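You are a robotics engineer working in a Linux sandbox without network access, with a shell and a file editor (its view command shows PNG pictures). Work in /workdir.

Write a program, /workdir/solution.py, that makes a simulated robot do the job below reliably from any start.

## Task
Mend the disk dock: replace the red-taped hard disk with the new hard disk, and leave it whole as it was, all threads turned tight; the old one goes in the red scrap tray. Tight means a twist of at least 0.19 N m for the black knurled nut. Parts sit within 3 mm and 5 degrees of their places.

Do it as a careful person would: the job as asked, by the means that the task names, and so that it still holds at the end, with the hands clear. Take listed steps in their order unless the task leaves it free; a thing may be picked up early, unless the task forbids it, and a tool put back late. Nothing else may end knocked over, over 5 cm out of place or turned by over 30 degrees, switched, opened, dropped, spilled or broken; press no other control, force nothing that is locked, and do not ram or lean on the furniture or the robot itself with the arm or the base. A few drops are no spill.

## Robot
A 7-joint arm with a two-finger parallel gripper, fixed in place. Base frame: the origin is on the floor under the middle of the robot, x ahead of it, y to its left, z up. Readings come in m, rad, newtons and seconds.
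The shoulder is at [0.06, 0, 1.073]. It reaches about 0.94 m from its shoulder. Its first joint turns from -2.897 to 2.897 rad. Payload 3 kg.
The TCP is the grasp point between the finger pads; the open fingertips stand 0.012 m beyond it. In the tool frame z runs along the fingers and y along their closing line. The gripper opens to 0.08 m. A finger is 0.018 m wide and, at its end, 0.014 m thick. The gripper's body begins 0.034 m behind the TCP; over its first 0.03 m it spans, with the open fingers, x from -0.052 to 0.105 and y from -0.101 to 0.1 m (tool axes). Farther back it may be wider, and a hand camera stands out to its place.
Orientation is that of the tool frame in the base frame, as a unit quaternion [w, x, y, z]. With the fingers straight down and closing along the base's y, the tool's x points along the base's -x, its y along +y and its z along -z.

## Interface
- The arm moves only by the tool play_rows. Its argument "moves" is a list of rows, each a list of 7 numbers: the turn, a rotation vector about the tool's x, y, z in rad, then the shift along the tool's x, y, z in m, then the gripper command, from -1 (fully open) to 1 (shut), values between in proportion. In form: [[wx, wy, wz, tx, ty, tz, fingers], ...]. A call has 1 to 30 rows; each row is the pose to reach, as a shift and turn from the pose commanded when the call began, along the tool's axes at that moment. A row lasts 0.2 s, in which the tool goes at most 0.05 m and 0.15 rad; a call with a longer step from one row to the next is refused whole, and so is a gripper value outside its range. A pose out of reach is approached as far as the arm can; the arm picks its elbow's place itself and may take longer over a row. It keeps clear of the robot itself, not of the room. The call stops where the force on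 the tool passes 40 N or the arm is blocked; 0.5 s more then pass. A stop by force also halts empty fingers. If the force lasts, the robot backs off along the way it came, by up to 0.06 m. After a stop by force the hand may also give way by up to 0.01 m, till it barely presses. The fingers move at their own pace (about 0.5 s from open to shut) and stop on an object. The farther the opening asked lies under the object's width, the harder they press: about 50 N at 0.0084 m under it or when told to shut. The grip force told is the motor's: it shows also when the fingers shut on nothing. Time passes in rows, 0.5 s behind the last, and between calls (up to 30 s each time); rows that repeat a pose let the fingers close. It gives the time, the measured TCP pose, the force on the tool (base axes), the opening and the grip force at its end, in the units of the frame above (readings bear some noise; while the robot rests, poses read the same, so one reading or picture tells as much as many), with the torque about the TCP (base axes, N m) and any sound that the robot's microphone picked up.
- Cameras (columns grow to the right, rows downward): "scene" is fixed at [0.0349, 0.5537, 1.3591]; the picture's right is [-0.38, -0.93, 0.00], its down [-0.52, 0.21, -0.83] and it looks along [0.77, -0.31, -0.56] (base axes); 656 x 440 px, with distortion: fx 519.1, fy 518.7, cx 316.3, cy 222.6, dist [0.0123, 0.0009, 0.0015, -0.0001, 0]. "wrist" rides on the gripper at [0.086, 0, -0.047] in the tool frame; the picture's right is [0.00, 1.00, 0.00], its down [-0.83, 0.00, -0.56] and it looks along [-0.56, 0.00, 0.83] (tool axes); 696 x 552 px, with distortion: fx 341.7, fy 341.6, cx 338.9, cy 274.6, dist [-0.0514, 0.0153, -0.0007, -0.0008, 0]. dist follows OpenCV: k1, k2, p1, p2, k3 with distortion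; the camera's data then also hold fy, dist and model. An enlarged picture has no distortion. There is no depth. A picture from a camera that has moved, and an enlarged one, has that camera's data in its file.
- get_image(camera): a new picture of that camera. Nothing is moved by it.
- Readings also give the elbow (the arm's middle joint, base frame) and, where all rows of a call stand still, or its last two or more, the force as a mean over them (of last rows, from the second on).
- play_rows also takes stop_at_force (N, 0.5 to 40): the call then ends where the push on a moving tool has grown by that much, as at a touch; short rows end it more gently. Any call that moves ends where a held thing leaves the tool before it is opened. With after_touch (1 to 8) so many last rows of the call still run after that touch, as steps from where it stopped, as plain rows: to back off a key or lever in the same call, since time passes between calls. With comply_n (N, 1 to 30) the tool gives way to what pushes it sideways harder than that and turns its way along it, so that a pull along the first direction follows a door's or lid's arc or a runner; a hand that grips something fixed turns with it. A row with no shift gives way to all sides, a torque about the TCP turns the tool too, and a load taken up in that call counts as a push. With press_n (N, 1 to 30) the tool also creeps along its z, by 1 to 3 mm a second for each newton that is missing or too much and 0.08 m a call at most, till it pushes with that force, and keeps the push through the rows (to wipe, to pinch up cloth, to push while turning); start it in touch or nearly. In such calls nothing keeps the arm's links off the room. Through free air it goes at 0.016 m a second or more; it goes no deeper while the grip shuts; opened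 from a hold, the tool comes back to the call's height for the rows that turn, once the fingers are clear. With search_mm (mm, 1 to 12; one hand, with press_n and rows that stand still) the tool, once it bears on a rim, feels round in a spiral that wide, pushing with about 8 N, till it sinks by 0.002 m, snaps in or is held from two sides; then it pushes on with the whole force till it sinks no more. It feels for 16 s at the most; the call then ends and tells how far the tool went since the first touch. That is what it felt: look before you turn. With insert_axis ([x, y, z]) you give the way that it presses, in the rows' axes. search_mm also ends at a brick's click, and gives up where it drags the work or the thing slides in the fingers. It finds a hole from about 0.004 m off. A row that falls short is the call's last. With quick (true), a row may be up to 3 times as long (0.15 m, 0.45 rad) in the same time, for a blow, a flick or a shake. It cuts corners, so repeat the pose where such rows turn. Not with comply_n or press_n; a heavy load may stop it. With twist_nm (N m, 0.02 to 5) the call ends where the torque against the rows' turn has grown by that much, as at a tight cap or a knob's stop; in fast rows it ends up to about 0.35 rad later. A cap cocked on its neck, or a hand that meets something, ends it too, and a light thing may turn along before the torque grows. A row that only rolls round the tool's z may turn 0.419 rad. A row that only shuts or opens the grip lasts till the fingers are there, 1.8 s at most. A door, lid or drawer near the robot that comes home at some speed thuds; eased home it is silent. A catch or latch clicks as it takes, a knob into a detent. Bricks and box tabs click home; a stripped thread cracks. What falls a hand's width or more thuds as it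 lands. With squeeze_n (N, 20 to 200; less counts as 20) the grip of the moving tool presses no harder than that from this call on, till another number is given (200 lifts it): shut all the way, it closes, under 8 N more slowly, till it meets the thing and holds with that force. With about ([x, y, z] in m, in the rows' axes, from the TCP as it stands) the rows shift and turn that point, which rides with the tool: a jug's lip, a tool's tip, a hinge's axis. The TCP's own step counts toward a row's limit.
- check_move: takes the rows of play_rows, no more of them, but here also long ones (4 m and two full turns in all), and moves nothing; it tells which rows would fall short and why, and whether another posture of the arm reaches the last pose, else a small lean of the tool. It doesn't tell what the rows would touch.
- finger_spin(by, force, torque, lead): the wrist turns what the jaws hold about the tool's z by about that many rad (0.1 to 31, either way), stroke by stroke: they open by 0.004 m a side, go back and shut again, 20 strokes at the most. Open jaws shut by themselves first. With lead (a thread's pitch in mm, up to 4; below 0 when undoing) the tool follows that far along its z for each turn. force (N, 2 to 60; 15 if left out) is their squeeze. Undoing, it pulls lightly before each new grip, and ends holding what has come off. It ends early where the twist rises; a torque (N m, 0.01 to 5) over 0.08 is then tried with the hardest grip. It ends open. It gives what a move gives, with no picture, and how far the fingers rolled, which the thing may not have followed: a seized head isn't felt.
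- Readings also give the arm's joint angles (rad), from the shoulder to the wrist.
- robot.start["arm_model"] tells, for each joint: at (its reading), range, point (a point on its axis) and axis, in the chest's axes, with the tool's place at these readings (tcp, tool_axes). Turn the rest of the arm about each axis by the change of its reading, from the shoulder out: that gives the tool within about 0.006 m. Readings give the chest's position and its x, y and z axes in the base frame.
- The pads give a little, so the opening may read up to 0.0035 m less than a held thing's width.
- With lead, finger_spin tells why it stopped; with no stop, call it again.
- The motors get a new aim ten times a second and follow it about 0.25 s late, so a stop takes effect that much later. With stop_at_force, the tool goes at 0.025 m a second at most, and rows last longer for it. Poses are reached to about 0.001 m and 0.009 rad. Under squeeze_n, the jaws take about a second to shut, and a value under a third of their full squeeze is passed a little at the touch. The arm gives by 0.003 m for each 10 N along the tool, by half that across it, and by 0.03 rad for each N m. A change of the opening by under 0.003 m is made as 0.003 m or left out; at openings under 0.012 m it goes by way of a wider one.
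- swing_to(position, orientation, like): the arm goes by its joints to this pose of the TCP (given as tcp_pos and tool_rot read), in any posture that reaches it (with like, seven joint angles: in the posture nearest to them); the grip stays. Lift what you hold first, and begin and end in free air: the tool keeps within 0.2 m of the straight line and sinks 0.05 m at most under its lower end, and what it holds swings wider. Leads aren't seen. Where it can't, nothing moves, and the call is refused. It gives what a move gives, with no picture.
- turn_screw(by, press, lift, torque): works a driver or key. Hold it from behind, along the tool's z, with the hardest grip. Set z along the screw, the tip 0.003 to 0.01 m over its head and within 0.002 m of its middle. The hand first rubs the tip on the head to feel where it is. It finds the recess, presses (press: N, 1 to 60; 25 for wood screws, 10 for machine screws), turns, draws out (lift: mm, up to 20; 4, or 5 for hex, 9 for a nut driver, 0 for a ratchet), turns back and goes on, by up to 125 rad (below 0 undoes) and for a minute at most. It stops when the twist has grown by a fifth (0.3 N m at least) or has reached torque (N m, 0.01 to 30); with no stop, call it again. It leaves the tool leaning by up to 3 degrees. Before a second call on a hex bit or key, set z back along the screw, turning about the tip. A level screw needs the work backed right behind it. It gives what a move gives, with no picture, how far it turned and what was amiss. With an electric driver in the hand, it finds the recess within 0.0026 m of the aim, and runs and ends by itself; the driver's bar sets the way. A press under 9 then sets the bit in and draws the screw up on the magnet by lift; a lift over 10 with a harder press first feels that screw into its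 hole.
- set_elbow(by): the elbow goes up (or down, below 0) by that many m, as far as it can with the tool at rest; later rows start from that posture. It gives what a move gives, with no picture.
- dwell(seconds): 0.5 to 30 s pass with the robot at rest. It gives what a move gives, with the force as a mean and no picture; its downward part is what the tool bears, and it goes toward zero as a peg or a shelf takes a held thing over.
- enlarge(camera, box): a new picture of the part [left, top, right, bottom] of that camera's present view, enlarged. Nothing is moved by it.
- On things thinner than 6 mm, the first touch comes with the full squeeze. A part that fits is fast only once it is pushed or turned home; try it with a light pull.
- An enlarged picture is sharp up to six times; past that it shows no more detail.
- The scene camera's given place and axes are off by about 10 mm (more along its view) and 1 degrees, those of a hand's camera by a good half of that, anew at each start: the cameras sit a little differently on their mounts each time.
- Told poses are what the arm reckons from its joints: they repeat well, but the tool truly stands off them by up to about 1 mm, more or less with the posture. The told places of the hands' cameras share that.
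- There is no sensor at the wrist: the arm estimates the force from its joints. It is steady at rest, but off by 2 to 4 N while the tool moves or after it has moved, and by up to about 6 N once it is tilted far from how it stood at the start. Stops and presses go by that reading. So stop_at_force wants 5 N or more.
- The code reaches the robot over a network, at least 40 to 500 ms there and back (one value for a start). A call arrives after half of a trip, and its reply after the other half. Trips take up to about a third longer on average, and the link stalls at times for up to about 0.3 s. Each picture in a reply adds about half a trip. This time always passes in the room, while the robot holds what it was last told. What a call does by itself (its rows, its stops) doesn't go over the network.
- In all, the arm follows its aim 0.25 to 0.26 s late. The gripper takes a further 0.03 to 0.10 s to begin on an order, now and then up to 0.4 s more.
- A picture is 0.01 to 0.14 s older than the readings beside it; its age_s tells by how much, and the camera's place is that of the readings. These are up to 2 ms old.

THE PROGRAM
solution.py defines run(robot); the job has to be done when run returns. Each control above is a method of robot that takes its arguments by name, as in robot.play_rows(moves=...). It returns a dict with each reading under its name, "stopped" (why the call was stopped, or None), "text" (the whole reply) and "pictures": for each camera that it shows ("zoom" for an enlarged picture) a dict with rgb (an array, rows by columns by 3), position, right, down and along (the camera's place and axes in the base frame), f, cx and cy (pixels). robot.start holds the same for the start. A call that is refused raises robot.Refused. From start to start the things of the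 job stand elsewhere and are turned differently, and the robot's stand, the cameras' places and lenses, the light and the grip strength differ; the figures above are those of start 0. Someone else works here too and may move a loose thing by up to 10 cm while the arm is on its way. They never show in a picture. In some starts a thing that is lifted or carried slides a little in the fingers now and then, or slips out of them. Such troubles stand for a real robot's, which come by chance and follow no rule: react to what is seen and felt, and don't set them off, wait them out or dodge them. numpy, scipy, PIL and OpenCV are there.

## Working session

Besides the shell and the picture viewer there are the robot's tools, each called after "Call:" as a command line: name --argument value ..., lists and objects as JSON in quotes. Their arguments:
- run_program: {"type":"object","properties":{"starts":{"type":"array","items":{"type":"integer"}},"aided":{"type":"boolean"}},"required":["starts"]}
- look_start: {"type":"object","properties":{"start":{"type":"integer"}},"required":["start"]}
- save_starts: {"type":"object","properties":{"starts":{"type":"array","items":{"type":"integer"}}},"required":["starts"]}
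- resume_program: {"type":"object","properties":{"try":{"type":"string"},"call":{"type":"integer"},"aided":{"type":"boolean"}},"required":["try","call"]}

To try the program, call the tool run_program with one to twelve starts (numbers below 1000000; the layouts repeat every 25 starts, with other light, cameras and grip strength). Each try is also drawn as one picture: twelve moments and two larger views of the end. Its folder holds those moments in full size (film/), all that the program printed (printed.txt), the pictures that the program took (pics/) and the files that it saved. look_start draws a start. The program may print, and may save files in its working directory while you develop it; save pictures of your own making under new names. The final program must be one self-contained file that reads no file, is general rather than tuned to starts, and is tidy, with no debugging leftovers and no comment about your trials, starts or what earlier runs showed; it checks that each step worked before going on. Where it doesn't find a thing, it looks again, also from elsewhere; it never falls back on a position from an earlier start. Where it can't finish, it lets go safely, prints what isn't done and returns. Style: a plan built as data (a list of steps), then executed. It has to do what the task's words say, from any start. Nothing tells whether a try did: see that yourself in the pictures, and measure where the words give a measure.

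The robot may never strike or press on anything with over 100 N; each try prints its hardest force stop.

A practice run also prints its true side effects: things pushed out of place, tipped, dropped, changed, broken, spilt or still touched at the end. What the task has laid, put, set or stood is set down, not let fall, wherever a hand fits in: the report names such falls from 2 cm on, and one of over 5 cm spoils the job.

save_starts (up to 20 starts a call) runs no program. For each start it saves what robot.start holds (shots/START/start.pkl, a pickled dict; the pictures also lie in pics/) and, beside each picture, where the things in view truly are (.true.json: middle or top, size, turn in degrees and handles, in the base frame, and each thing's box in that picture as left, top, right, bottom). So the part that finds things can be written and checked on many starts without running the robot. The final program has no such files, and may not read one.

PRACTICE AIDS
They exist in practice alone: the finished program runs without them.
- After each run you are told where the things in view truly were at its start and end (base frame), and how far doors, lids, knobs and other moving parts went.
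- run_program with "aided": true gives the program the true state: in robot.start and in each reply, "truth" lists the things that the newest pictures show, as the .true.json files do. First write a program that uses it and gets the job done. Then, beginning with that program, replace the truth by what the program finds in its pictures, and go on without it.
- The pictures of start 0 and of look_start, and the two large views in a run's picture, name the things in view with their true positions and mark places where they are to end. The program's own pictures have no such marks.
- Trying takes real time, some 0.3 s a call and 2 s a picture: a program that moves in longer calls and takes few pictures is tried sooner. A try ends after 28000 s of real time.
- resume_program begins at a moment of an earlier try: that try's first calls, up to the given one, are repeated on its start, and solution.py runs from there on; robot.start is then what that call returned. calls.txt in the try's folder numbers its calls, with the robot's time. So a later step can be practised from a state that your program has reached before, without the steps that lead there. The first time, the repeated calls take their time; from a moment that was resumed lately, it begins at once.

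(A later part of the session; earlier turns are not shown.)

View /workdir/dev/m_scene_a.jpg

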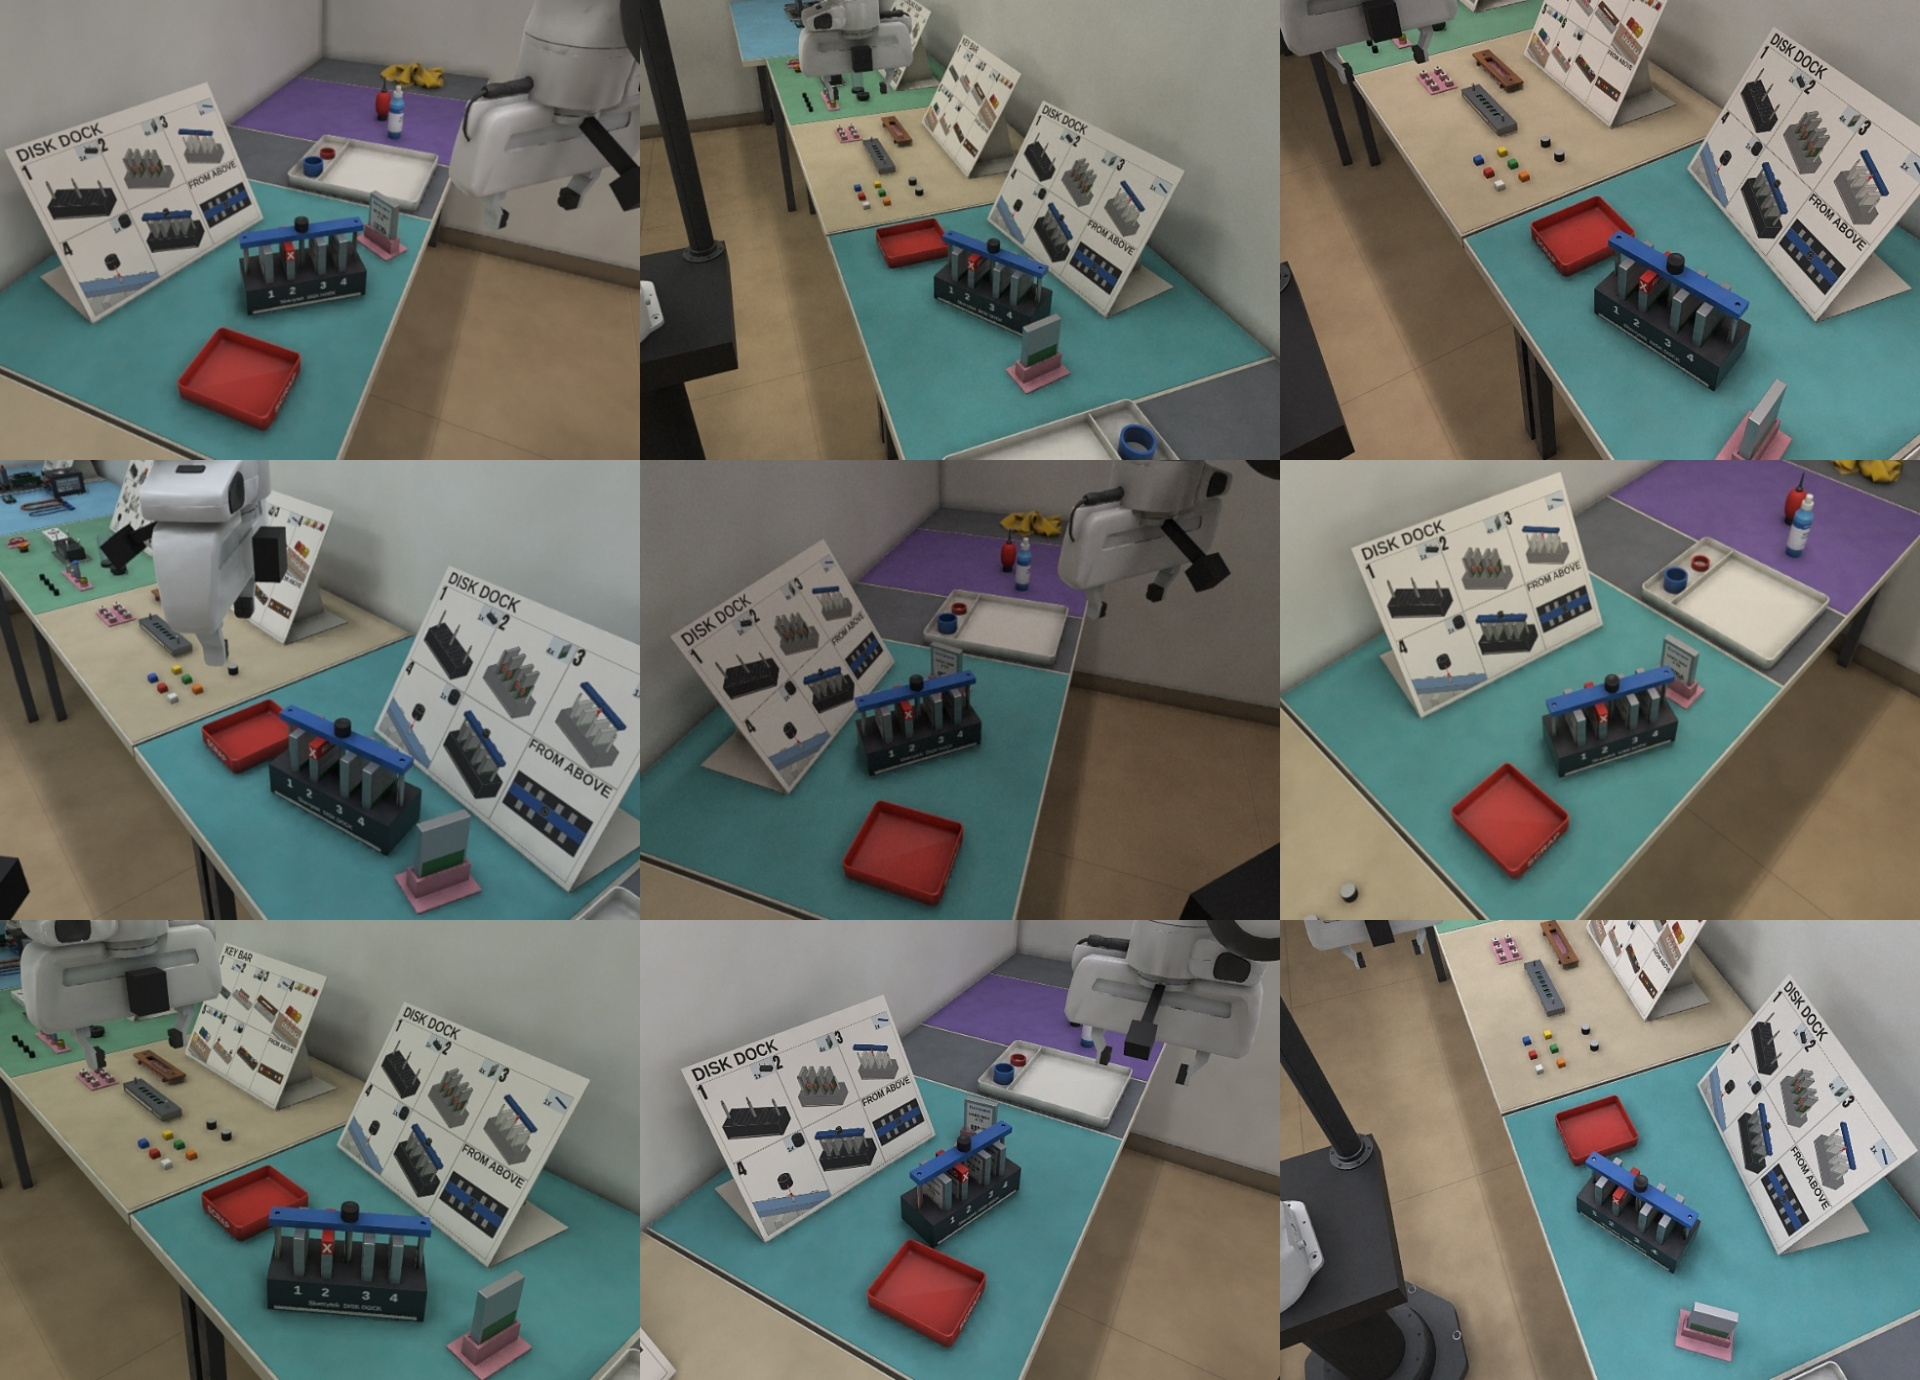

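```bash
cd /workdir; cat > dev/lib0.py <<'E'
import numpy as np, cv2, pickle, time
from scipy.spatial.transform import Rotation as Rot, Slerp

def qR(q): return Rot.from_quat([q[1],q[2],q[3],q[0]]).as_matrix()
def Rz(a): return Rot.from_rotvec([0,0,a]).as_matrix()
def down(a, tilt=0.0):
    """tool x (camera side) points along azimuth a; tilt>0 leans the fingers away from the camera side"""
    x=np.array([np.cos(a),np.sin(a),0]); z=np.array([0,0,-1.]); y=np.cross(z,x)
    return np.column_stack([x,y,z])@Rot.from_rotvec([0,-tilt,0]).as_matrix()
class Arm:
    def __init__(s,robot):
        s.r=robot; s.last=robot.start; s.g=-1.0
    @property
    def p(s): return np.array(s.last['tcp_pos'])
    @property
    def R(s): return qR(s.last['tool_rot'])
    def show(s,tag=''):
        l=s.last
        print(tag,'t',l['time_s'],'p',l['tcp_pos'],'F',l['ft_force'],'T',l['wrist_torque'],'gap',l['finger_gap'],'gf',l['grasp_force'],'stop',l['stopped'], 'q',l['joint angles'])
    def rows(s,p,R,v=0.04,w=0.14,g=None):
        if g is not None: s.g=g
        d=s.R.T@(np.array(p)-s.p); rv=Rot.from_matrix(s.R.T@R).as_rotvec()
        n=max(1,int(np.ceil(max(np.linalg.norm(d)/v,np.linalg.norm(rv)/w))))
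        return [[*(rv*i/n),*(d*i/n),s.g] for i in range(1,n+1)]
    def go(s,p,R=None,v=0.04,w=0.14,g=None,**k):
        R=s.R if R is None else R
        while True:
            rows=s.rows(p,R,v,w,g)
            s.last=s.r.play_rows(moves=[[float(x) for x in r] for r in rows[:30]],**k)
            if len(rows)<=30 or s.last['stopped']: return s.last
    def grip(s,gap,n=1,**k):
        s.g=1-2*gap/0.08
        s.last=s.r.play_rows(moves=[[0,0,0,0,0,0,s.g]]*n,**k); return s.last
def thing(rep,name):
    return [t for t in (rep['truth']['things'] if isinstance(rep['truth'],dict) else rep['truth']) if t['name']==name]
E
cat dev/lib0.py > solution.py; cat >> solution.py <<'E'
def run(robot):
    a=Arm(robot)
    print(robot.start['truth'])
    r=robot.enlarge(camera='scene',box=[0,70,280,310]); print(r['text'], r.keys(), {k:(v if k!='rgb' else v.shape) for k,v in r['pictures']['zoom'].items()})
    robot.enlarge(camera='scene',box=[230,170,430,310])
    d=thing(robot.start,'disk dock')[0]
    c=np.array(d['centre']); yaw=np.radians(d['yaw'])
    R=down(yaw-np.pi/2)
    t0=time.time()
    r=a.go([c[0],c[1],1.0],R); print(r['text'], r.keys(), r['pictures'].keys(), time.time()-t0)
    r=robot.get_image(camera='wrist'); print(r['text'], r.keys(), time.time()-t0)
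    r=a.go([c[0],c[1],0.92],R); a.show()
    r=robot.get_image(camera='wrist')
    r=robot.enlarge(camera='wrist',box=[240,150,440,310]); print(r['text'],{k:(v if k!='rgb' else v.shape) for k,v in r['pictures']['zoom'].items()})
    p=np.array([c[0],c[1],0.90])+R[:,0]*0.1
    r=a.go(p,down(yaw-np.pi/2,0.3)); a.show()
    r=robot.get_image(camera='wrist')
    a.go([p[0],p[1],0.98],R)
    n=[t for t in thing(robot.start,'hard disk') if t['centre'][2]<0.8][0]
    c2=np.array(n['centre']); y2=np.radians(n['yaw'])
    a.go([c2[0],c2[1],0.98],down(y2-np.pi/2))
    a.go([c2[0],c2[1],0.89],down(y2-np.pi/2)); a.show()
    r=robot.get_image(camera='wrist')
    a.go([c2[0],c2[1],0.89],down(y2-np.pi/2-0.7)); a.show()
    r=robot.get_image(camera='wrist')
    a.go([c2[0],c2[1],0.89],down(y2-np.pi/2+0.7)); a.show()
    r=robot.get_image(camera='wrist')
    print(robot.check_move(moves=[[0,0,0,-0.05,0,0,-1],[0,0,0,-0.1,0,0,-1],[0,0,0,-0.15,0,0,-1]]))
    robot.get_image(camera='scene')
E
```

```text
(no output)
```

Call:
run_program --starts '[0]' --aided true

```text
start 0: the program ran to its end; ended at 20 s after 19 calls; force stops 0; side effects: none; picture: runs/004_start0/film.png
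truly, at the start (base frame, m): disk dock middle [0.737, 0.29, 0.807], turned -98.0 degrees; blue hold-down bar middle [0.737, 0.29, 0.861], turned -98.0 degrees; hard disk middle [0.746, 0.356, 0.804], turned -98.0 degrees; hard disk middle [0.804, 0.087, 0.796], turned -75.0 degrees; hard disk middle [0.734, 0.263, 0.804], turned -98.0 degrees; hard disk middle [0.728, 0.225, 0.804], turned -98.0 degrees; black knurled nut middle [0.737, 0.29, 0.876], turned -98.0 degrees; red-taped hard disk middle [0.741, 0.318, 0.804], turned -98.0 degrees; red scrap tray top [0.575, 0.452, 0.744], turned -45.0 degrees
truly, at the end (base frame, m): disk dock middle [0.737, 0.29, 0.807], turned -98.0 degrees; blue hold-down bar middle [0.737, 0.29, 0.861], turned -98.0 degrees; hard disk middle [0.746, 0.356, 0.804], turned -98.0 degrees; hard disk middle [0.804, 0.087, 0.796], turned -75.0 degrees; hard disk middle [0.734, 0.263, 0.804], turned -98.0 degrees; hard disk middle [0.728, 0.225, 0.804], turned -98.0 degrees; black knurled nut middle [0.737, 0.29, 0.876], turned -98.0 degrees; red-taped hard disk middle [0.741, 0.318, 0.804], turned -98.0 degrees; red scrap tray top [0.575, 0.452, 0.744], turned -45.0 degrees; disk holder middle [0.804, 0.087, 0.756], turned -75.0 degrees; white tray middle [1.087, -0.017, 0.758], turned -45.0 degrees
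9, 'rgb': (549, 696, 3)}
 t 7.5 p [0.6378, 0.3048, 0.9008] F [-0.3, 2.1, -1.7] T [-0.3, -0.21, -0.04] gap 0.08 gf 0.1 stop None q [0.663, 0.45, -0.169, 1.998, -0.243, 0.473, 0.862]
 t 12.9 p [0.8049, 0.087, 0.8902] F [-0.1, 2.7, -1.5] T [-0.31, 0.0, -0.11] gap 0.08 gf 0.1 stop None q [0.169, 0.838, -0.077, 1.274, 0.063, 1.031, -0.175]
 t 15.3 p [0.8041, 0.0871, 0.8909] F [0.7, 0.2, -0.7] T [0.0, 0.18, 0.04] gap 0.08 gf 0.0 stop None q [0.25, 0.836, -0.19, 1.288, 0.169, 1.023, 0.482]
 t 18.6 p [0.8039, 0.087, 0.8895] F [-0.4, 0.9, -1.2] T [0.06, -0.1, -0.1] gap 0.08 gf 0.1 stop None q [0.073, 0.838, 0.061, 1.276, -0.054, 1.033, -0.827]
{'stopped': None, 'text': 'would fall short: row 2, 3 (row 2: the arm is stretched; short by 0.016 m and 0.0 rad; no clear posture reaches the last pose from here)', 'would fall short': 'row 2, 3 (row 2: the arm is stretched; short by 0.016 m and 0.0 rad; no clear posture reaches the last pose from here)', 'truth': [{'name': 'disk dock', 'centre': [0.737, 0.29, 0.807], 'size': [0.22, 0.092, 0.135], 'yaw': -98.0, 'tilt': 0, 'foot_top_z': [0.74, 0.875]}, {'name': 'blue hold-down bar', 'centre': [0.737, 0.29, 0.861], 'size': [0.22, 0.028, 0.012], 'yaw': -98.0, 'tilt': 0, 'foot_top_z': [0.855, 0.867]}, {'name': 'hard disk', 'centre': [0.746, 0.356, 0.804], 'size': [0.015, 0.07, 0.1], 'yaw': -98.0, 'tilt': 0, 'foot_top_z': [0.754, 0.854]}, {'name': 'hard disk', 'centre': [0.804, 0.087, 0.796], 'size': [0.015, 0.07, 0.1], 'yaw': -75.0, 'tilt': 0, 'foot_top_z': [0.746, 0.846]}, {'name': 'hard disk', 'centre': [0.734, 0.263, 0.804], 'size': [0.015, 0.07, 0.1], 'yaw': -98.0, 'tilt': 0, 'foot_top_z': [0.754, 0.854]}, {'name': 'hard disk', 'centre': [0.728, 0.225, 0.804], 'size': [0.015, 0.07, 0.1], 'yaw': -98.0, 'tilt': 0, 'foot_top_z': [0.754, 0.854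]}, {'name': 'black knurled nut', 'centre': [0.737, 0.29, 0.876], 'size': [0.025, 0.025, 0.018], 'yaw': -98.0, 'tilt': 0, 'foot_top_z': [0.867, 0.885]}, {'name': 'red-taped hard disk', 'centre': [0.741, 0.318, 0.804], 'size': [0.015, 0.07, 0.1], 'yaw': -98.0, 'tilt': 0, 'foot_top_z': [0.754, 0.854]}, {'name': 'red scrap tray', 'top': [0.575, 0.452, 0.744], 'size': [0.116, 0.14], 'yaw': -45.0}, {'name': 'disk holder', 'centre': [0.804, 0.087, 0.756], 'size': [0.064, 0.096, 0.033], 'yaw': -75.0, 'tilt': 0, 'foot_top_z': [0.74, 0.773]}, {'name': 'white tray', 'centre': [1.087, -0.017, 0.758], 'size': [0.256, 0.33, 0.036], 'yaw': -45.0, 'tilt': 0, 'foot_top_z': [0.74, 0.776]}], 'pictures': {}}
```

```bash
cd /workdir; ls -R runs/004_start0; cut -c1-700 runs/004_start0/printed.txt | sed -n 2,40p; cut -c1-150 runs/004_start0/calls.txt
```

```text
runs/004_start0:
calls.txt
film
film.png
pics
printed.txt
solution.py

runs/004_start0/film:
00_0s.png
01_0s.png
02_5s.png
03_5s.png
04_12s.png
05_12s.png
06_19s.png
07_19s.png
08_20s.png
09_20s.png
10_20s.png
11_20s.png

runs/004_start0/pics:
000_scene.json
000_scene.png
000_wrist.json
000_wrist.png
001_zoom.json
001_zoom.png
002_zoom.json
002_zoom.png
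004_wrist.json
004_wrist.png
007_wrist.json
007_wrist.png
008_zoom.json
008_zoom.png
010_wrist.json
010_wrist.png
015_wrist.json
015_wrist.png
017_wrist.json
017_wrist.png
020_wrist.json
020_wrist.png
022_scene.json
022_scene.png
1.85 times; it has an f, cx and cy of its own dict_keys(['stopped', 'text', '1.85 times; it has an f, cx and cy of its own', 'truth', 'pictures']) {'position': array([0.0349, 0.5537, 1.3591]), 'right': array([-0.3771, -0.9262,  0.    ]), 'down': array([-0.5214,  0.2123, -0.8265]), 'along': array([ 0.7655, -0.3116, -0.563 ]), 'f': 959.6, 'cx': 625.5, 'cy': 282.2, 'age_s': 0.029, 'rgb': (444, 656, 3)}
time_s: 3.5
tcp_pos: [0.7373, 0.2898, 1.0004]
tool_rot: [-0.001, 0.071, 0.997, 0.001]
ft_force: [-0.2, 1.4, -1.4]
wrist_torque: [-0.14, 0.04, 0.02]
finger_gap: 0.08
grasp_force: 0.2
joint angles: [0.422, 0.67, -0.026, 1.271, 0.021, 1.203, 0.536]
elbow: [0.2992, 0.1048, 1.2691]
joints allow a turn about the tool's z of: [1.745, -4.363]
chest position: [-0.0001, -0.0001, 1.0731]
chest axes: [[1.0, 0.0, 0.0], [0.0, 1.0, 0.0], [0.0, 0.0, 1.0]] dict_keys(['stopped', 'text', 'time_s', 'tcp_pos', 'tool_rot', 'ft_force', 'wrist_torque', 'finger_gap', 'grasp_force', 'joint angles', 'elbow', "joints allow a turn about the tool's z of", 'chest position', 'chest axes', 'truth', 'pictures']) dict_keys([]) 1.0632364749908447
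taken dict_keys(['stopped', 'text', 'taken', 'truth', 'pictures']) 2.125913143157959
 t 5.3 p [0.7369, 0.2892, 0.9194] F [-0.9, 0.0, -0.9] T [-0.15, -0.28, -0.14] gap 0.08 gf 0.0 stop None q [0.424, 0.744, -0.026, 1.36, 0.017, 1.035, 0.536]
3.40 times; it has an f, cx and cy of its own {'position': array([0.653 , 0.3023, 0.9667]), 'right': array([1.388e-01, 9.903e-01, 5.000e-04]), 'down': array([ 0.8151, -0.1146,  0.5679]), 'along': array([ 0.5624, -0.0784, -0.8231]), 'f': 1160.9, 'cx': 343.7, 'cy': 427.9, 'age_s': 0.039, 'rgb': (549, 696, 3)}
 t 7.5 p [0.6378, 0.3048, 0.9008] F [-0.3, 2.1, -1.7] T [-0.3, -0.21, -0.04] gap 0.08 gf 0.1 stop None q [0.663, 0.45, -0.169, 1.998, -0.243, 0.473, 0.862]
 t 12.9 p [0.8049, 0.087, 0.8902] F [-0.1, 2.7, -1.5] T [-0.31, 0.0, -0.11] gap 0.08 gf 0.1 stop None q [0.169, 0.838, -0.077, 1.274, 0.063, 1.031, -0.175]
 t 15.3 p [0.8041, 0.0871, 0.8909] F [0.7, 0.2, -0.7] T [0.0, 0.18, 0.04] gap 0.08 gf 0.0 stop None q [0.25, 0.836, -0.19, 1.288, 0.169, 1.023, 0.482]
 t 18.6 p [0.8039, 0.087, 0.8895] F [-0.4, 0.9, -1.2] T [0.06, -0.1, -0.1] gap 0.08 gf 0.1 stop None q [0.073, 0.838, 0.061, 1.276, -0.054, 1.033, -0.827]
{'stopped': None, 'text': 'would fall short: row 2, 3 (row 2: the arm is stretched; short by 0.016 m and 0.0 rad; no clear posture reaches the last pose from here)', 'would fall short': 'row 2, 3 (row 2: the arm is stretched; short by 0.016 m and 0.0 rad; no clear posture reaches the last pose from here)', 'truth': [{'name': 'disk dock', 'centre': [0.737, 0.29, 0.807], 'size': [0.22, 0.092, 0.135], 'yaw': -98.0, 'tilt': 0, 'foot_top_z': [0.74, 0.875]}, {'name': 'blue hold-down bar', 'centre': [0.737, 0.29, 0.861], 'size': [0.22, 0.028, 0.012], 'yaw': -98.0, 'tilt': 0, 'foot_top_z': [0.855, 0.867]}, {'name': 'hard disk', 'centre':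 [0.746, 0.356, 0.804], 'size': [0.015, 0.07, 0.1], 'yaw': -98.
1 0.2 s enlarge
2 0.6 s enlarge
3 3.5 s play_rows
4 3.8 s get_image
5 5.3 s play_rows
6 5.5 s get_image
7 5.9 s enlarge
8 7.5 s play_rows
9 7.8 s get_image
10 9.3 s play_rows
11 11.5 s play_rows
12 12.9 s play_rows
13 13.2 s get_image
14 15.3 s play_rows
15 15.5 s get_image
16 18.6 s play_rows
17 18.9 s get_image
18 19.3 s check_move
19 19.6 s get_image
```

```bash
cd /workdir; cat > dev/mont.py <<'E'
import sys,cv2,numpy as np
# usage: mont.py out cols width files...
out,cols,w=sys.argv[1],int(sys.argv[2]),int(sys.argv[3])
ims=[]
for f in sys.argv[4:]:
    im=cv2.imread(f); im=cv2.resize(im,(w,int(im.shape[0]*w/im.shape[1])),interpolation=cv2.INTER_AREA)
    cv2.putText(im,'/'.join(f.split('/')[-3:]).replace('pics/','').replace('.png',''),(3,14),0,0.45,(0,255,255),1); ims.append(im)
h=max(i.shape[0] for i in ims)
ims=[np.pad(i,((0,h-i.shape[0]),(0,0),(0,0))) for i in ims]
while len(ims)%cols: ims.append(np.zeros_like(ims[0]))
cv2.imwrite(out,np.vstack([np.hstack(ims[i:i+cols]) for i in range(0,len(ims),cols)]))
E
P=runs/004_start0/pics; python3 dev/mont.py dev/m.jpg 3 660 $P/001_zoom.png $P/002_zoom.png $P/004_wrist.png $P/007_wrist.png $P/008_zoom.png $P/010_wrist.png $P/015_wrist.png $P/017_wrist.png $P/020_wrist.png
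```

```text
(no output)
```

View /workdir/dev/m.jpg

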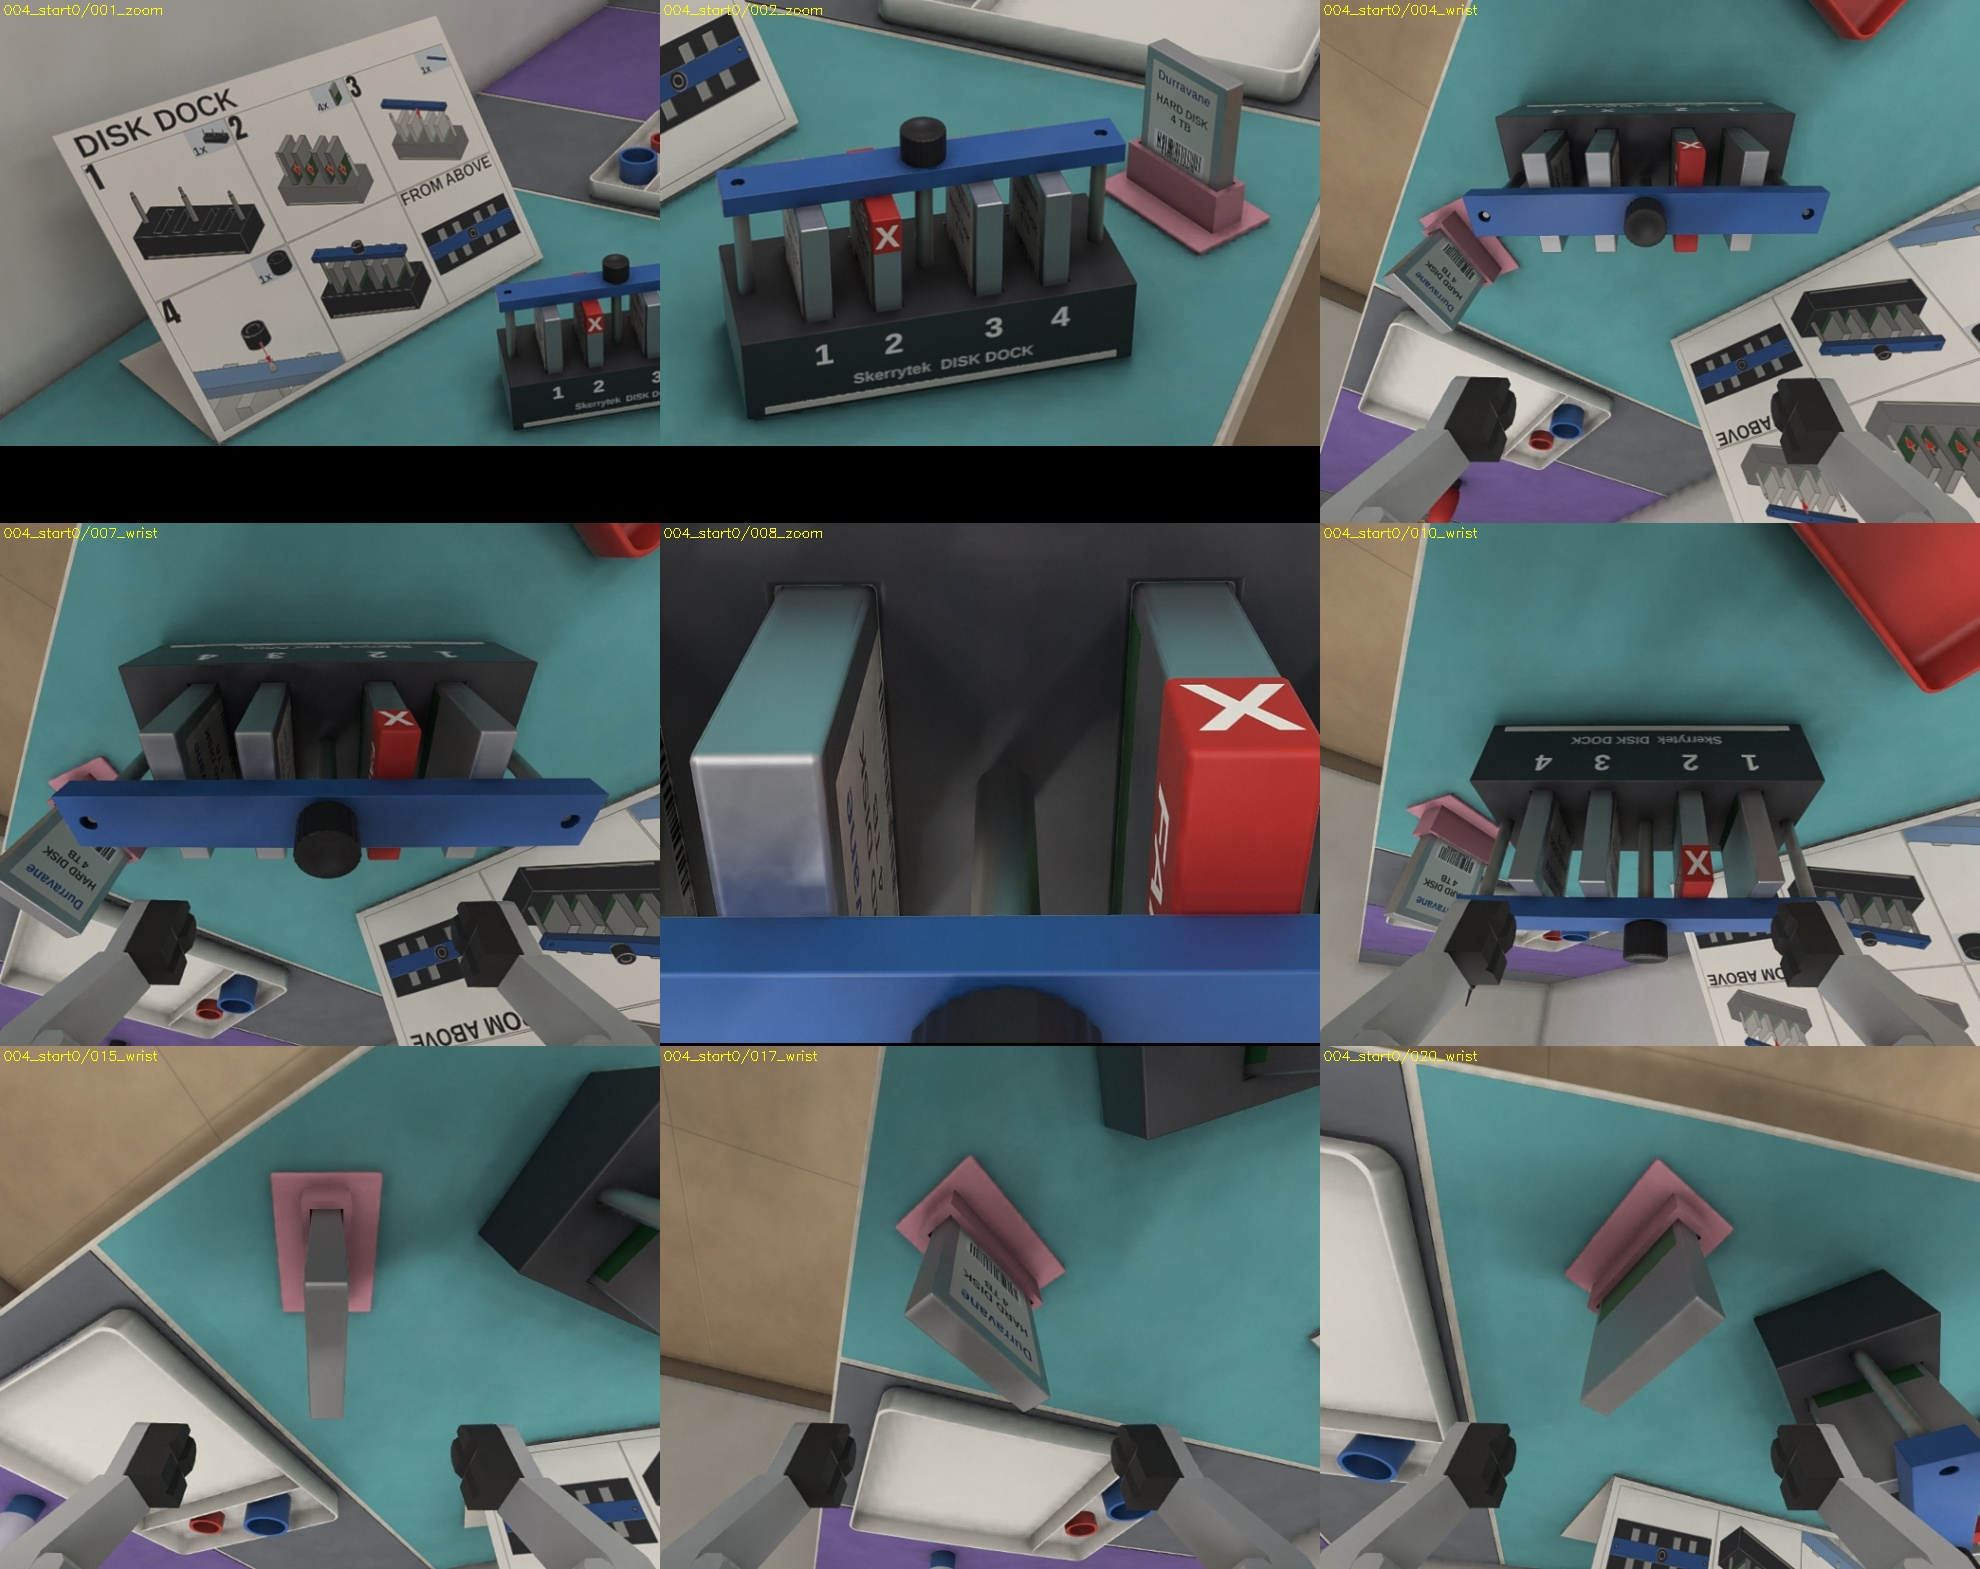

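```bash
cd /workdir
python3 - <<'E'
import pickle,numpy as np
from scipy.spatial.transform import Rotation as Rot
np.set_printoptions(precision=4,suppress=True)
for s in range(6):
    d=pickle.load(open(f'/workdir/shots/{s}/start.pkl','rb')); q=d['tool_rot']; R=Rot.from_quat([*q[1:],q[0]]).as_matrix(); w=d['pictures']['wrist']; sc=d['pictures']['scene']
    print(R.T@(w['position']-d['tcp_pos']),R.T@w['along'],R.T@w['right'],w['f'],w['cx'],w['cy'],w['dist'],sc['f'],sc['cx'])
E
cat >> dev/lib0.py <<'E'
def settle(a,p,R,n=3):
    for i in range(n):
        a.go(p,R)
        e=np.linalg.norm(a.p-p); er=np.linalg.norm(Rot.from_matrix(a.R.T@R).as_rotvec())
        print('   settle',np.round((a.p-p)*1000,1),np.round(Rot.from_matrix(a.R.T@R).as_rotvec(),4))
        if e<0.0003 and er<0.003: break
def brief(r):
    return {k:v for k,v in r.items() if k not in ('text','truth','pictures','chest position','chest axes','elbow')}
def tr(r):
    for t in r.get('truth',[]):
        if 'centre' in t and (t['name']!='hard disk' or abs(t['centre'][2]-.804)>.0005): print('      T',t['name'],t['centre'],t['yaw'],t['tilt'])
E
cat dev/lib0.py > solution.py; cat >> solution.py <<'E'
def run(robot):
    a=Arm(robot)
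    d=thing(robot.start,'disk dock')[0]
    c=np.array(d['centre']); yaw=np.radians(d['yaw'])
    P=lambda x,y,z: np.array([c[0],c[1],0])+Rz(yaw)@[x,y,z]
    R=down(yaw-np.pi/2)
    for dy,z,t in ((0,1.0,0),(0.9,0.96,0),(1.57,0.96,-0.3),(-1.57,0.96,-0.3),(-0.8,0.94,0),(0,0.96,-0.3),(0,0.93,0.3),(0,0.92,0)):
        a.go(P(0,0,z),down(yaw-np.pi/2+dy,t)); a.show(); robot.get_image(camera='wrist')
    a.go(P(0,0,0.9),R,g=0.0)
    settle(a,P(0,0,0.881),R); a.show('at nut')
    robot.get_image(camera='wrist')
    a.grip(0,n=3,squeeze_n=20); a.show('gripped'); tr(a.last)
    robot.get_image(camera='wrist')
    for i in range(5):
        a.last=robot.finger_spin(by=-8,lead=-1.5); print(brief(a.last)); tr(a.last)
        robot.get_image(camera='wrist')
        if a.last['grasp_force']>3: break
    a.g=1
    a.go(a.p+[0,0,0.03]); a.show('lift'); tr(a.last)
    robot.get_image(camera='wrist')
    robot.enlarge(camera='wrist',box=[240,320,440,480])
E
```

```text
[ 0.0844  0.0011 -0.0472] [-0.5641  0.001   0.8258] [ 0.0004  1.     -0.001 ] 341.7 338.9 274.6 [-0.0514  0.0153 -0.0007 -0.0008  0.    ] 519.1 316.3
[ 0.0851 -0.0014 -0.0472] [-0.5624 -0.0007  0.8269] [0.0004 1.     0.0011] 341.7 338.9 274.6 [-0.0514  0.0153 -0.0007 -0.0008  0.    ] 610.9 316.3
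[ 0.0868 -0.0009 -0.0471] [-0.5618 -0.0012  0.8274] [0.0007 1.     0.0019] 341.7 338.9 274.6 [-0.0514  0.0153 -0.0007 -0.0008  0.    ] 610.9 316.3
[ 0.0855 -0.0001 -0.0451] [-0.5623  0.0004  0.8269] [ 0.      1.     -0.0004] 341.7 338.9 274.6 [-0.0514  0.0153 -0.0007 -0.0008  0.    ] 610.9 316.3
[ 0.0862  0.0014 -0.0471] [-0.5615 -0.0002  0.8274] [-0.0002  1.      0.0003] 341.7 338.9 274.6 [-0.0514  0.0153 -0.0007 -0.0008  0.    ] 501.5 316.3
[ 0.0862  0.0012 -0.0474] [-0.5611  0.0015  0.8277] [-0.0001  1.     -0.0019] 341.7 338.9 274.6 [-0.0514  0.0153 -0.0007 -0.0008  0.    ] 610.9 316.3
```

Call:
run_program --starts '[0]' --aided true

```text
start 0: the program ran to its end; ended at 230 s after 36 calls; force stops 0; side effects: disks nut is still touched; picture: runs/005_start0/film.png
truly, at the start (base frame, m): disk dock middle [0.737, 0.29, 0.807], turned -98.0 degrees; blue hold-down bar middle [0.737, 0.29, 0.861], turned -98.0 degrees; hard disk middle [0.746, 0.356, 0.804], turned -98.0 degrees; hard disk middle [0.804, 0.087, 0.796], turned -75.0 degrees; hard disk middle [0.734, 0.263, 0.804], turned -98.0 degrees; hard disk middle [0.728, 0.225, 0.804], turned -98.0 degrees; black knurled nut middle [0.737, 0.29, 0.876], turned -98.0 degrees; red-taped hard disk middle [0.741, 0.318, 0.804], turned -98.0 degrees; red scrap tray top [0.575, 0.452, 0.744], turned -45.0 degrees
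truly, at the end (base frame, m): disk dock middle [0.737, 0.29, 0.807], turned -98.0 degrees; blue hold-down bar middle [0.737, 0.29, 0.861], turned -98.0 degrees; hard disk middle [0.746, 0.356, 0.804], turned -98.0 degrees; hard disk middle [0.804, 0.087, 0.796], turned -75.0 degrees; hard disk middle [0.733, 0.263, 0.804], turned -98.0 degrees; hard disk middle [0.728, 0.225, 0.804], turned -98.0 degrees; black knurled nut middle [0.737, 0.29, 0.917], turned -50.0 degrees; red-taped hard disk middle [0.741, 0.318, 0.804], turned -98.0 degrees; red scrap tray top [0.575, 0.452, 0.744], turned -45.0 degrees; disk holder middle [0.804, 0.087, 0.756], turned -75.0 degrees; red scrap tray middle [0.575, 0.452, 0.755], turned -45.0 degrees; leaflet middle [0.971, 0.52, 0.873], turned -62.0 degrees
hold-down bar [0.737, 0.29, 0.861] -98.0 0
      T hard disk [0.804, 0.087, 0.796] -75.0 0
      T black knurled nut [0.737, 0.29, 0.879] -179.0 0
      T red-taped hard disk [0.741, 0.318, 0.804] -98.0 0
      T disk holder [0.804, 0.087, 0.756] -75.0 0
      T red scrap tray [0.575, 0.452, 0.755] -45.0 0
      T leaflet [0.971, 0.52, 0.873] -62.0 0
{'stopped': None, 'time_s': 196.3, 'tcp_pos': [0.7372, 0.2909, 0.8873], 'tool_rot': [0.01, 0.974, 0.228, -0.011], 'ft_force': [0.7, 1.4, -0.7], 'mean force': [0.74, 1.4, -0.75], 'wrist_torque': [-0.17, 0.03, -0.03], 'finger_gap': 0.0377, 'grasp_force': 0.0, 'joint angles': [0.01, 0.904, 0.579, 1.304, -0.52, 1.108, -2.944], 'fingers rolled': -7.994, 'strokes': 4}
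      T disk dock [0.737, 0.29, 0.807] -98.0 0
      T blue hold-down bar [0.737, 0.29, 0.861] -98.0 0
      T hard disk [0.804, 0.087, 0.796] -75.0 0
      T black knurled nut [0.737, 0.29, 0.881] -80.0 0
      T red-taped hard disk [0.741, 0.318, 0.804] -98.0 0
      T disk holder [0.804, 0.087, 0.756] -75.0 0
      T red scrap tray [0.575, 0.452, 0.755] -45.0 0
      T leaflet [0.971, 0.52, 0.873] -62.0 0
{'stopped': 'it has come off its thread and is still held', 'time_s': 227.8, 'tcp_pos': [0.7373, 0.2905, 0.8944], 'tool_rot': [0.013, 0.88, 0.474, -0.014], 'ft_force': [-0.2, 1.5, -0.3], 'wrist_torque': [-0.15, -0.16, -0.27], 'finger_gap': 0.0238, 'grasp_force': 19.5, 'joint angles': [-0.031, 0.918, 0.651, 1.299, -0.592, 1.141, -3.44], 'fingers rolled': -6.807, 'strokes': 3}
      T disk dock [0.737, 0.29, 0.807] -98.0 0
      T blue hold-down bar [0.737, 0.29, 0.861] -98.0 0
      T hard disk [0.804, 0.087, 0.796] -75.0 0
      T black knurled nut [0.737, 0.29, 0.887] -50.0 1
      T red-taped hard disk [0.741, 0.318, 0.804] -98.0 0
      T disk holder [0.804, 0.087, 0.756] -75.0 0
      T red scrap tray [0.575, 0.452, 0.755] -45.0 0
      T leaflet [0.971, 0.52, 0.873] -62.0 0
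lift t 229.2 p [0.7375, 0.2898, 0.9235] F [-0.2, -0.2, -0.9] T [-0.03, 0.13, -0.05] gap 0.0238 gf 20.3 stop None q [-0.037, 0.881, 0.667, 1.286, -0.572, 1.187, -3.452]
      T disk dock [0.737, 0.29, 0.807] -98.0 0
      T blue hold-down bar [0.737, 0.29, 0.861] -98.0 0
      T hard disk [0.804, 0.087, 0.796] -75.0 0
      T black knurled nut [0.738, 0.29, 0.916] -50.0 1
      T red-taped hard disk [0.741, 0.318, 0.804] -98.0 0
      T disk holder [0.804, 0.087, 0.756] -75.0 0
      T red scrap tray [0.575, 0.452, 0.755] -45.0 0
      T leaflet [0.971, 0.52, 0.873] -62.0 0
```

```bash
cd /workdir; grep -v -E "T (disk|blue|hard|red|leaf|white)" runs/005_start0/printed.txt | cut -c1-330 | sed -n 9,40p; tail -18 runs/005_start0/calls.txt | tr '\n' ';'; ls runs/005_start0/pics/*.png | xargs -n1 basename | tr '\n' ' '; P=runs/005_start0/pics; python3 dev/mont.py dev/m.jpg 3 560 $(ls $P/*.png | tail -9 | sed -n '1p;2p;3p;6p;8p;9p')
```

```text
   settle [0.4 0.3 0.7] [-0.0058  0.0024  0.0036]
   settle [-0.2  0.5  0.3] [0.0044 0.0057 0.0036]
   settle [-0.1  0.2  0.1] [ 0.0057 -0.0044 -0.0046]
at nut t 25.6 p [0.7369, 0.2902, 0.8811] F [-0.5, 1.0, -1.2] T [-0.09, -0.15, -0.07] gap 0.04 gf 0.1 stop None q [0.48, 0.801, -0.103, 1.365, 0.098, 0.981, 0.497]
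gripped t 28.1 p [0.7369, 0.2909, 0.8808] F [-2.5, 3.9, 0.0] T [-0.11, -0.1, -0.18] gap 0.0245 gf 18.5 stop None q [0.483, 0.806, -0.105, 1.358, 0.094, 0.988, 0.501]
      T black knurled nut [0.737, 0.29, 0.876] -98.0 0
{'stopped': None, 'time_s': 73.8, 'tcp_pos': [0.7372, 0.2905, 0.882], 'tool_rot': [-0.001, -0.706, 0.708, 0.005], 'ft_force': [0.3, 1.9, -1.0], 'mean force': [0.24, 1.88, -1.09], 'wrist_torque': [-0.09, -0.13, -0.08], 'finger_gap': 0.0387, 'grasp_force': 0.0, 'joint angles': [0.232, 0.819, 0.234, 1.351, -0.192, 1.002, -1.066], '
      T black knurled nut [0.737, 0.29, 0.877] -16.0 0
{'stopped': None, 'time_s': 112.2, 'tcp_pos': [0.7368, 0.2907, 0.8836], 'tool_rot': [0.003, 0.997, 0.073, -0.006], 'ft_force': [-0.3, 1.6, -2.1], 'mean force': [-0.36, 1.52, -2.12], 'wrist_torque': [-0.11, -0.15, -0.18], 'finger_gap': 0.0377, 'grasp_force': 0.1, 'joint angles': [0.031, 0.885, 0.532, 1.328, -0.468, 1.065, -2.655]
      T black knurled nut [0.737, 0.29, 0.878] 82.0 0
{'stopped': None, 'time_s': 158.1, 'tcp_pos': [0.737, 0.2914, 0.8856], 'tool_rot': [0.008, 0.805, -0.593, -0.003], 'ft_force': [-0.3, 1.1, -0.4], 'mean force': [-0.51, 1.14, -0.41], 'wrist_torque': [-0.1, -0.18, 0.03], 'finger_gap': 0.0377, 'grasp_force': 0.0, 'joint angles': [0.188, 0.831, 0.304, 1.332, -0.262, 1.035, -1.335], 
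      T black knurled nut [0.737, 0.29, 0.879] -179.0 0
{'stopped': None, 'time_s': 196.3, 'tcp_pos': [0.7372, 0.2909, 0.8873], 'tool_rot': [0.01, 0.974, 0.228, -0.011], 'ft_force': [0.7, 1.4, -0.7], 'mean force': [0.74, 1.4, -0.75], 'wrist_torque': [-0.17, 0.03, -0.03], 'finger_gap': 0.0377, 'grasp_force': 0.0, 'joint angles': [0.01, 0.904, 0.579, 1.304, -0.52, 1.108, -2.944], 'fing
      T black knurled nut [0.737, 0.29, 0.881] -80.0 0
{'stopped': 'it has come off its thread and is still held', 'time_s': 227.8, 'tcp_pos': [0.7373, 0.2905, 0.8944], 'tool_rot': [0.013, 0.88, 0.474, -0.014], 'ft_force': [-0.2, 1.5, -0.3], 'wrist_torque': [-0.15, -0.16, -0.27], 'finger_gap': 0.0238, 'grasp_force': 19.5, 'joint angles': [-0.031, 0.918, 0.651, 1.299, -0.592, 1.141, 
      T black knurled nut [0.737, 0.29, 0.887] -50.0 1
lift t 229.2 p [0.7375, 0.2898, 0.9235] F [-0.2, -0.2, -0.9] T [-0.03, 0.13, -0.05] gap 0.0238 gf 20.3 stop None q [-0.037, 0.881, 0.667, 1.286, -0.572, 1.187, -3.452]
      T black knurled nut [0.738, 0.29, 0.916] -50.0 1
19 24.6 s play_rows;20 25.6 s play_rows;21 25.8 s get_image;22 28.1 s play_rows;23 28.4 s get_image;24 73.8 s finger_spin;25 74.0 s get_image;26 112.2 s finger_spin;27 112.4 s get_image;28 158.1 s finger_spin;29 158.3 s get_image;30 196.3 s finger_spin;31 196.6 s get_image;32 227.8 s finger_spin;33 228.1 s get_image;34 229.2 s play_rows;35 229.4 s get_image;36 229.8 s enlarge;000_scene.png 000_wrist.png 002_wrist.png 005_wrist.png 007_wrist.png 010_wrist.png 012_wrist.png 015_wrist.png 017_wrist.png 019_wrist.png 025_wrist.png 028_wrist.png 031_wrist.png 034_wrist.png 037_wrist.png 040_wrist.png 043_wrist.png 045_wrist.png 046_zoom.png 
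```

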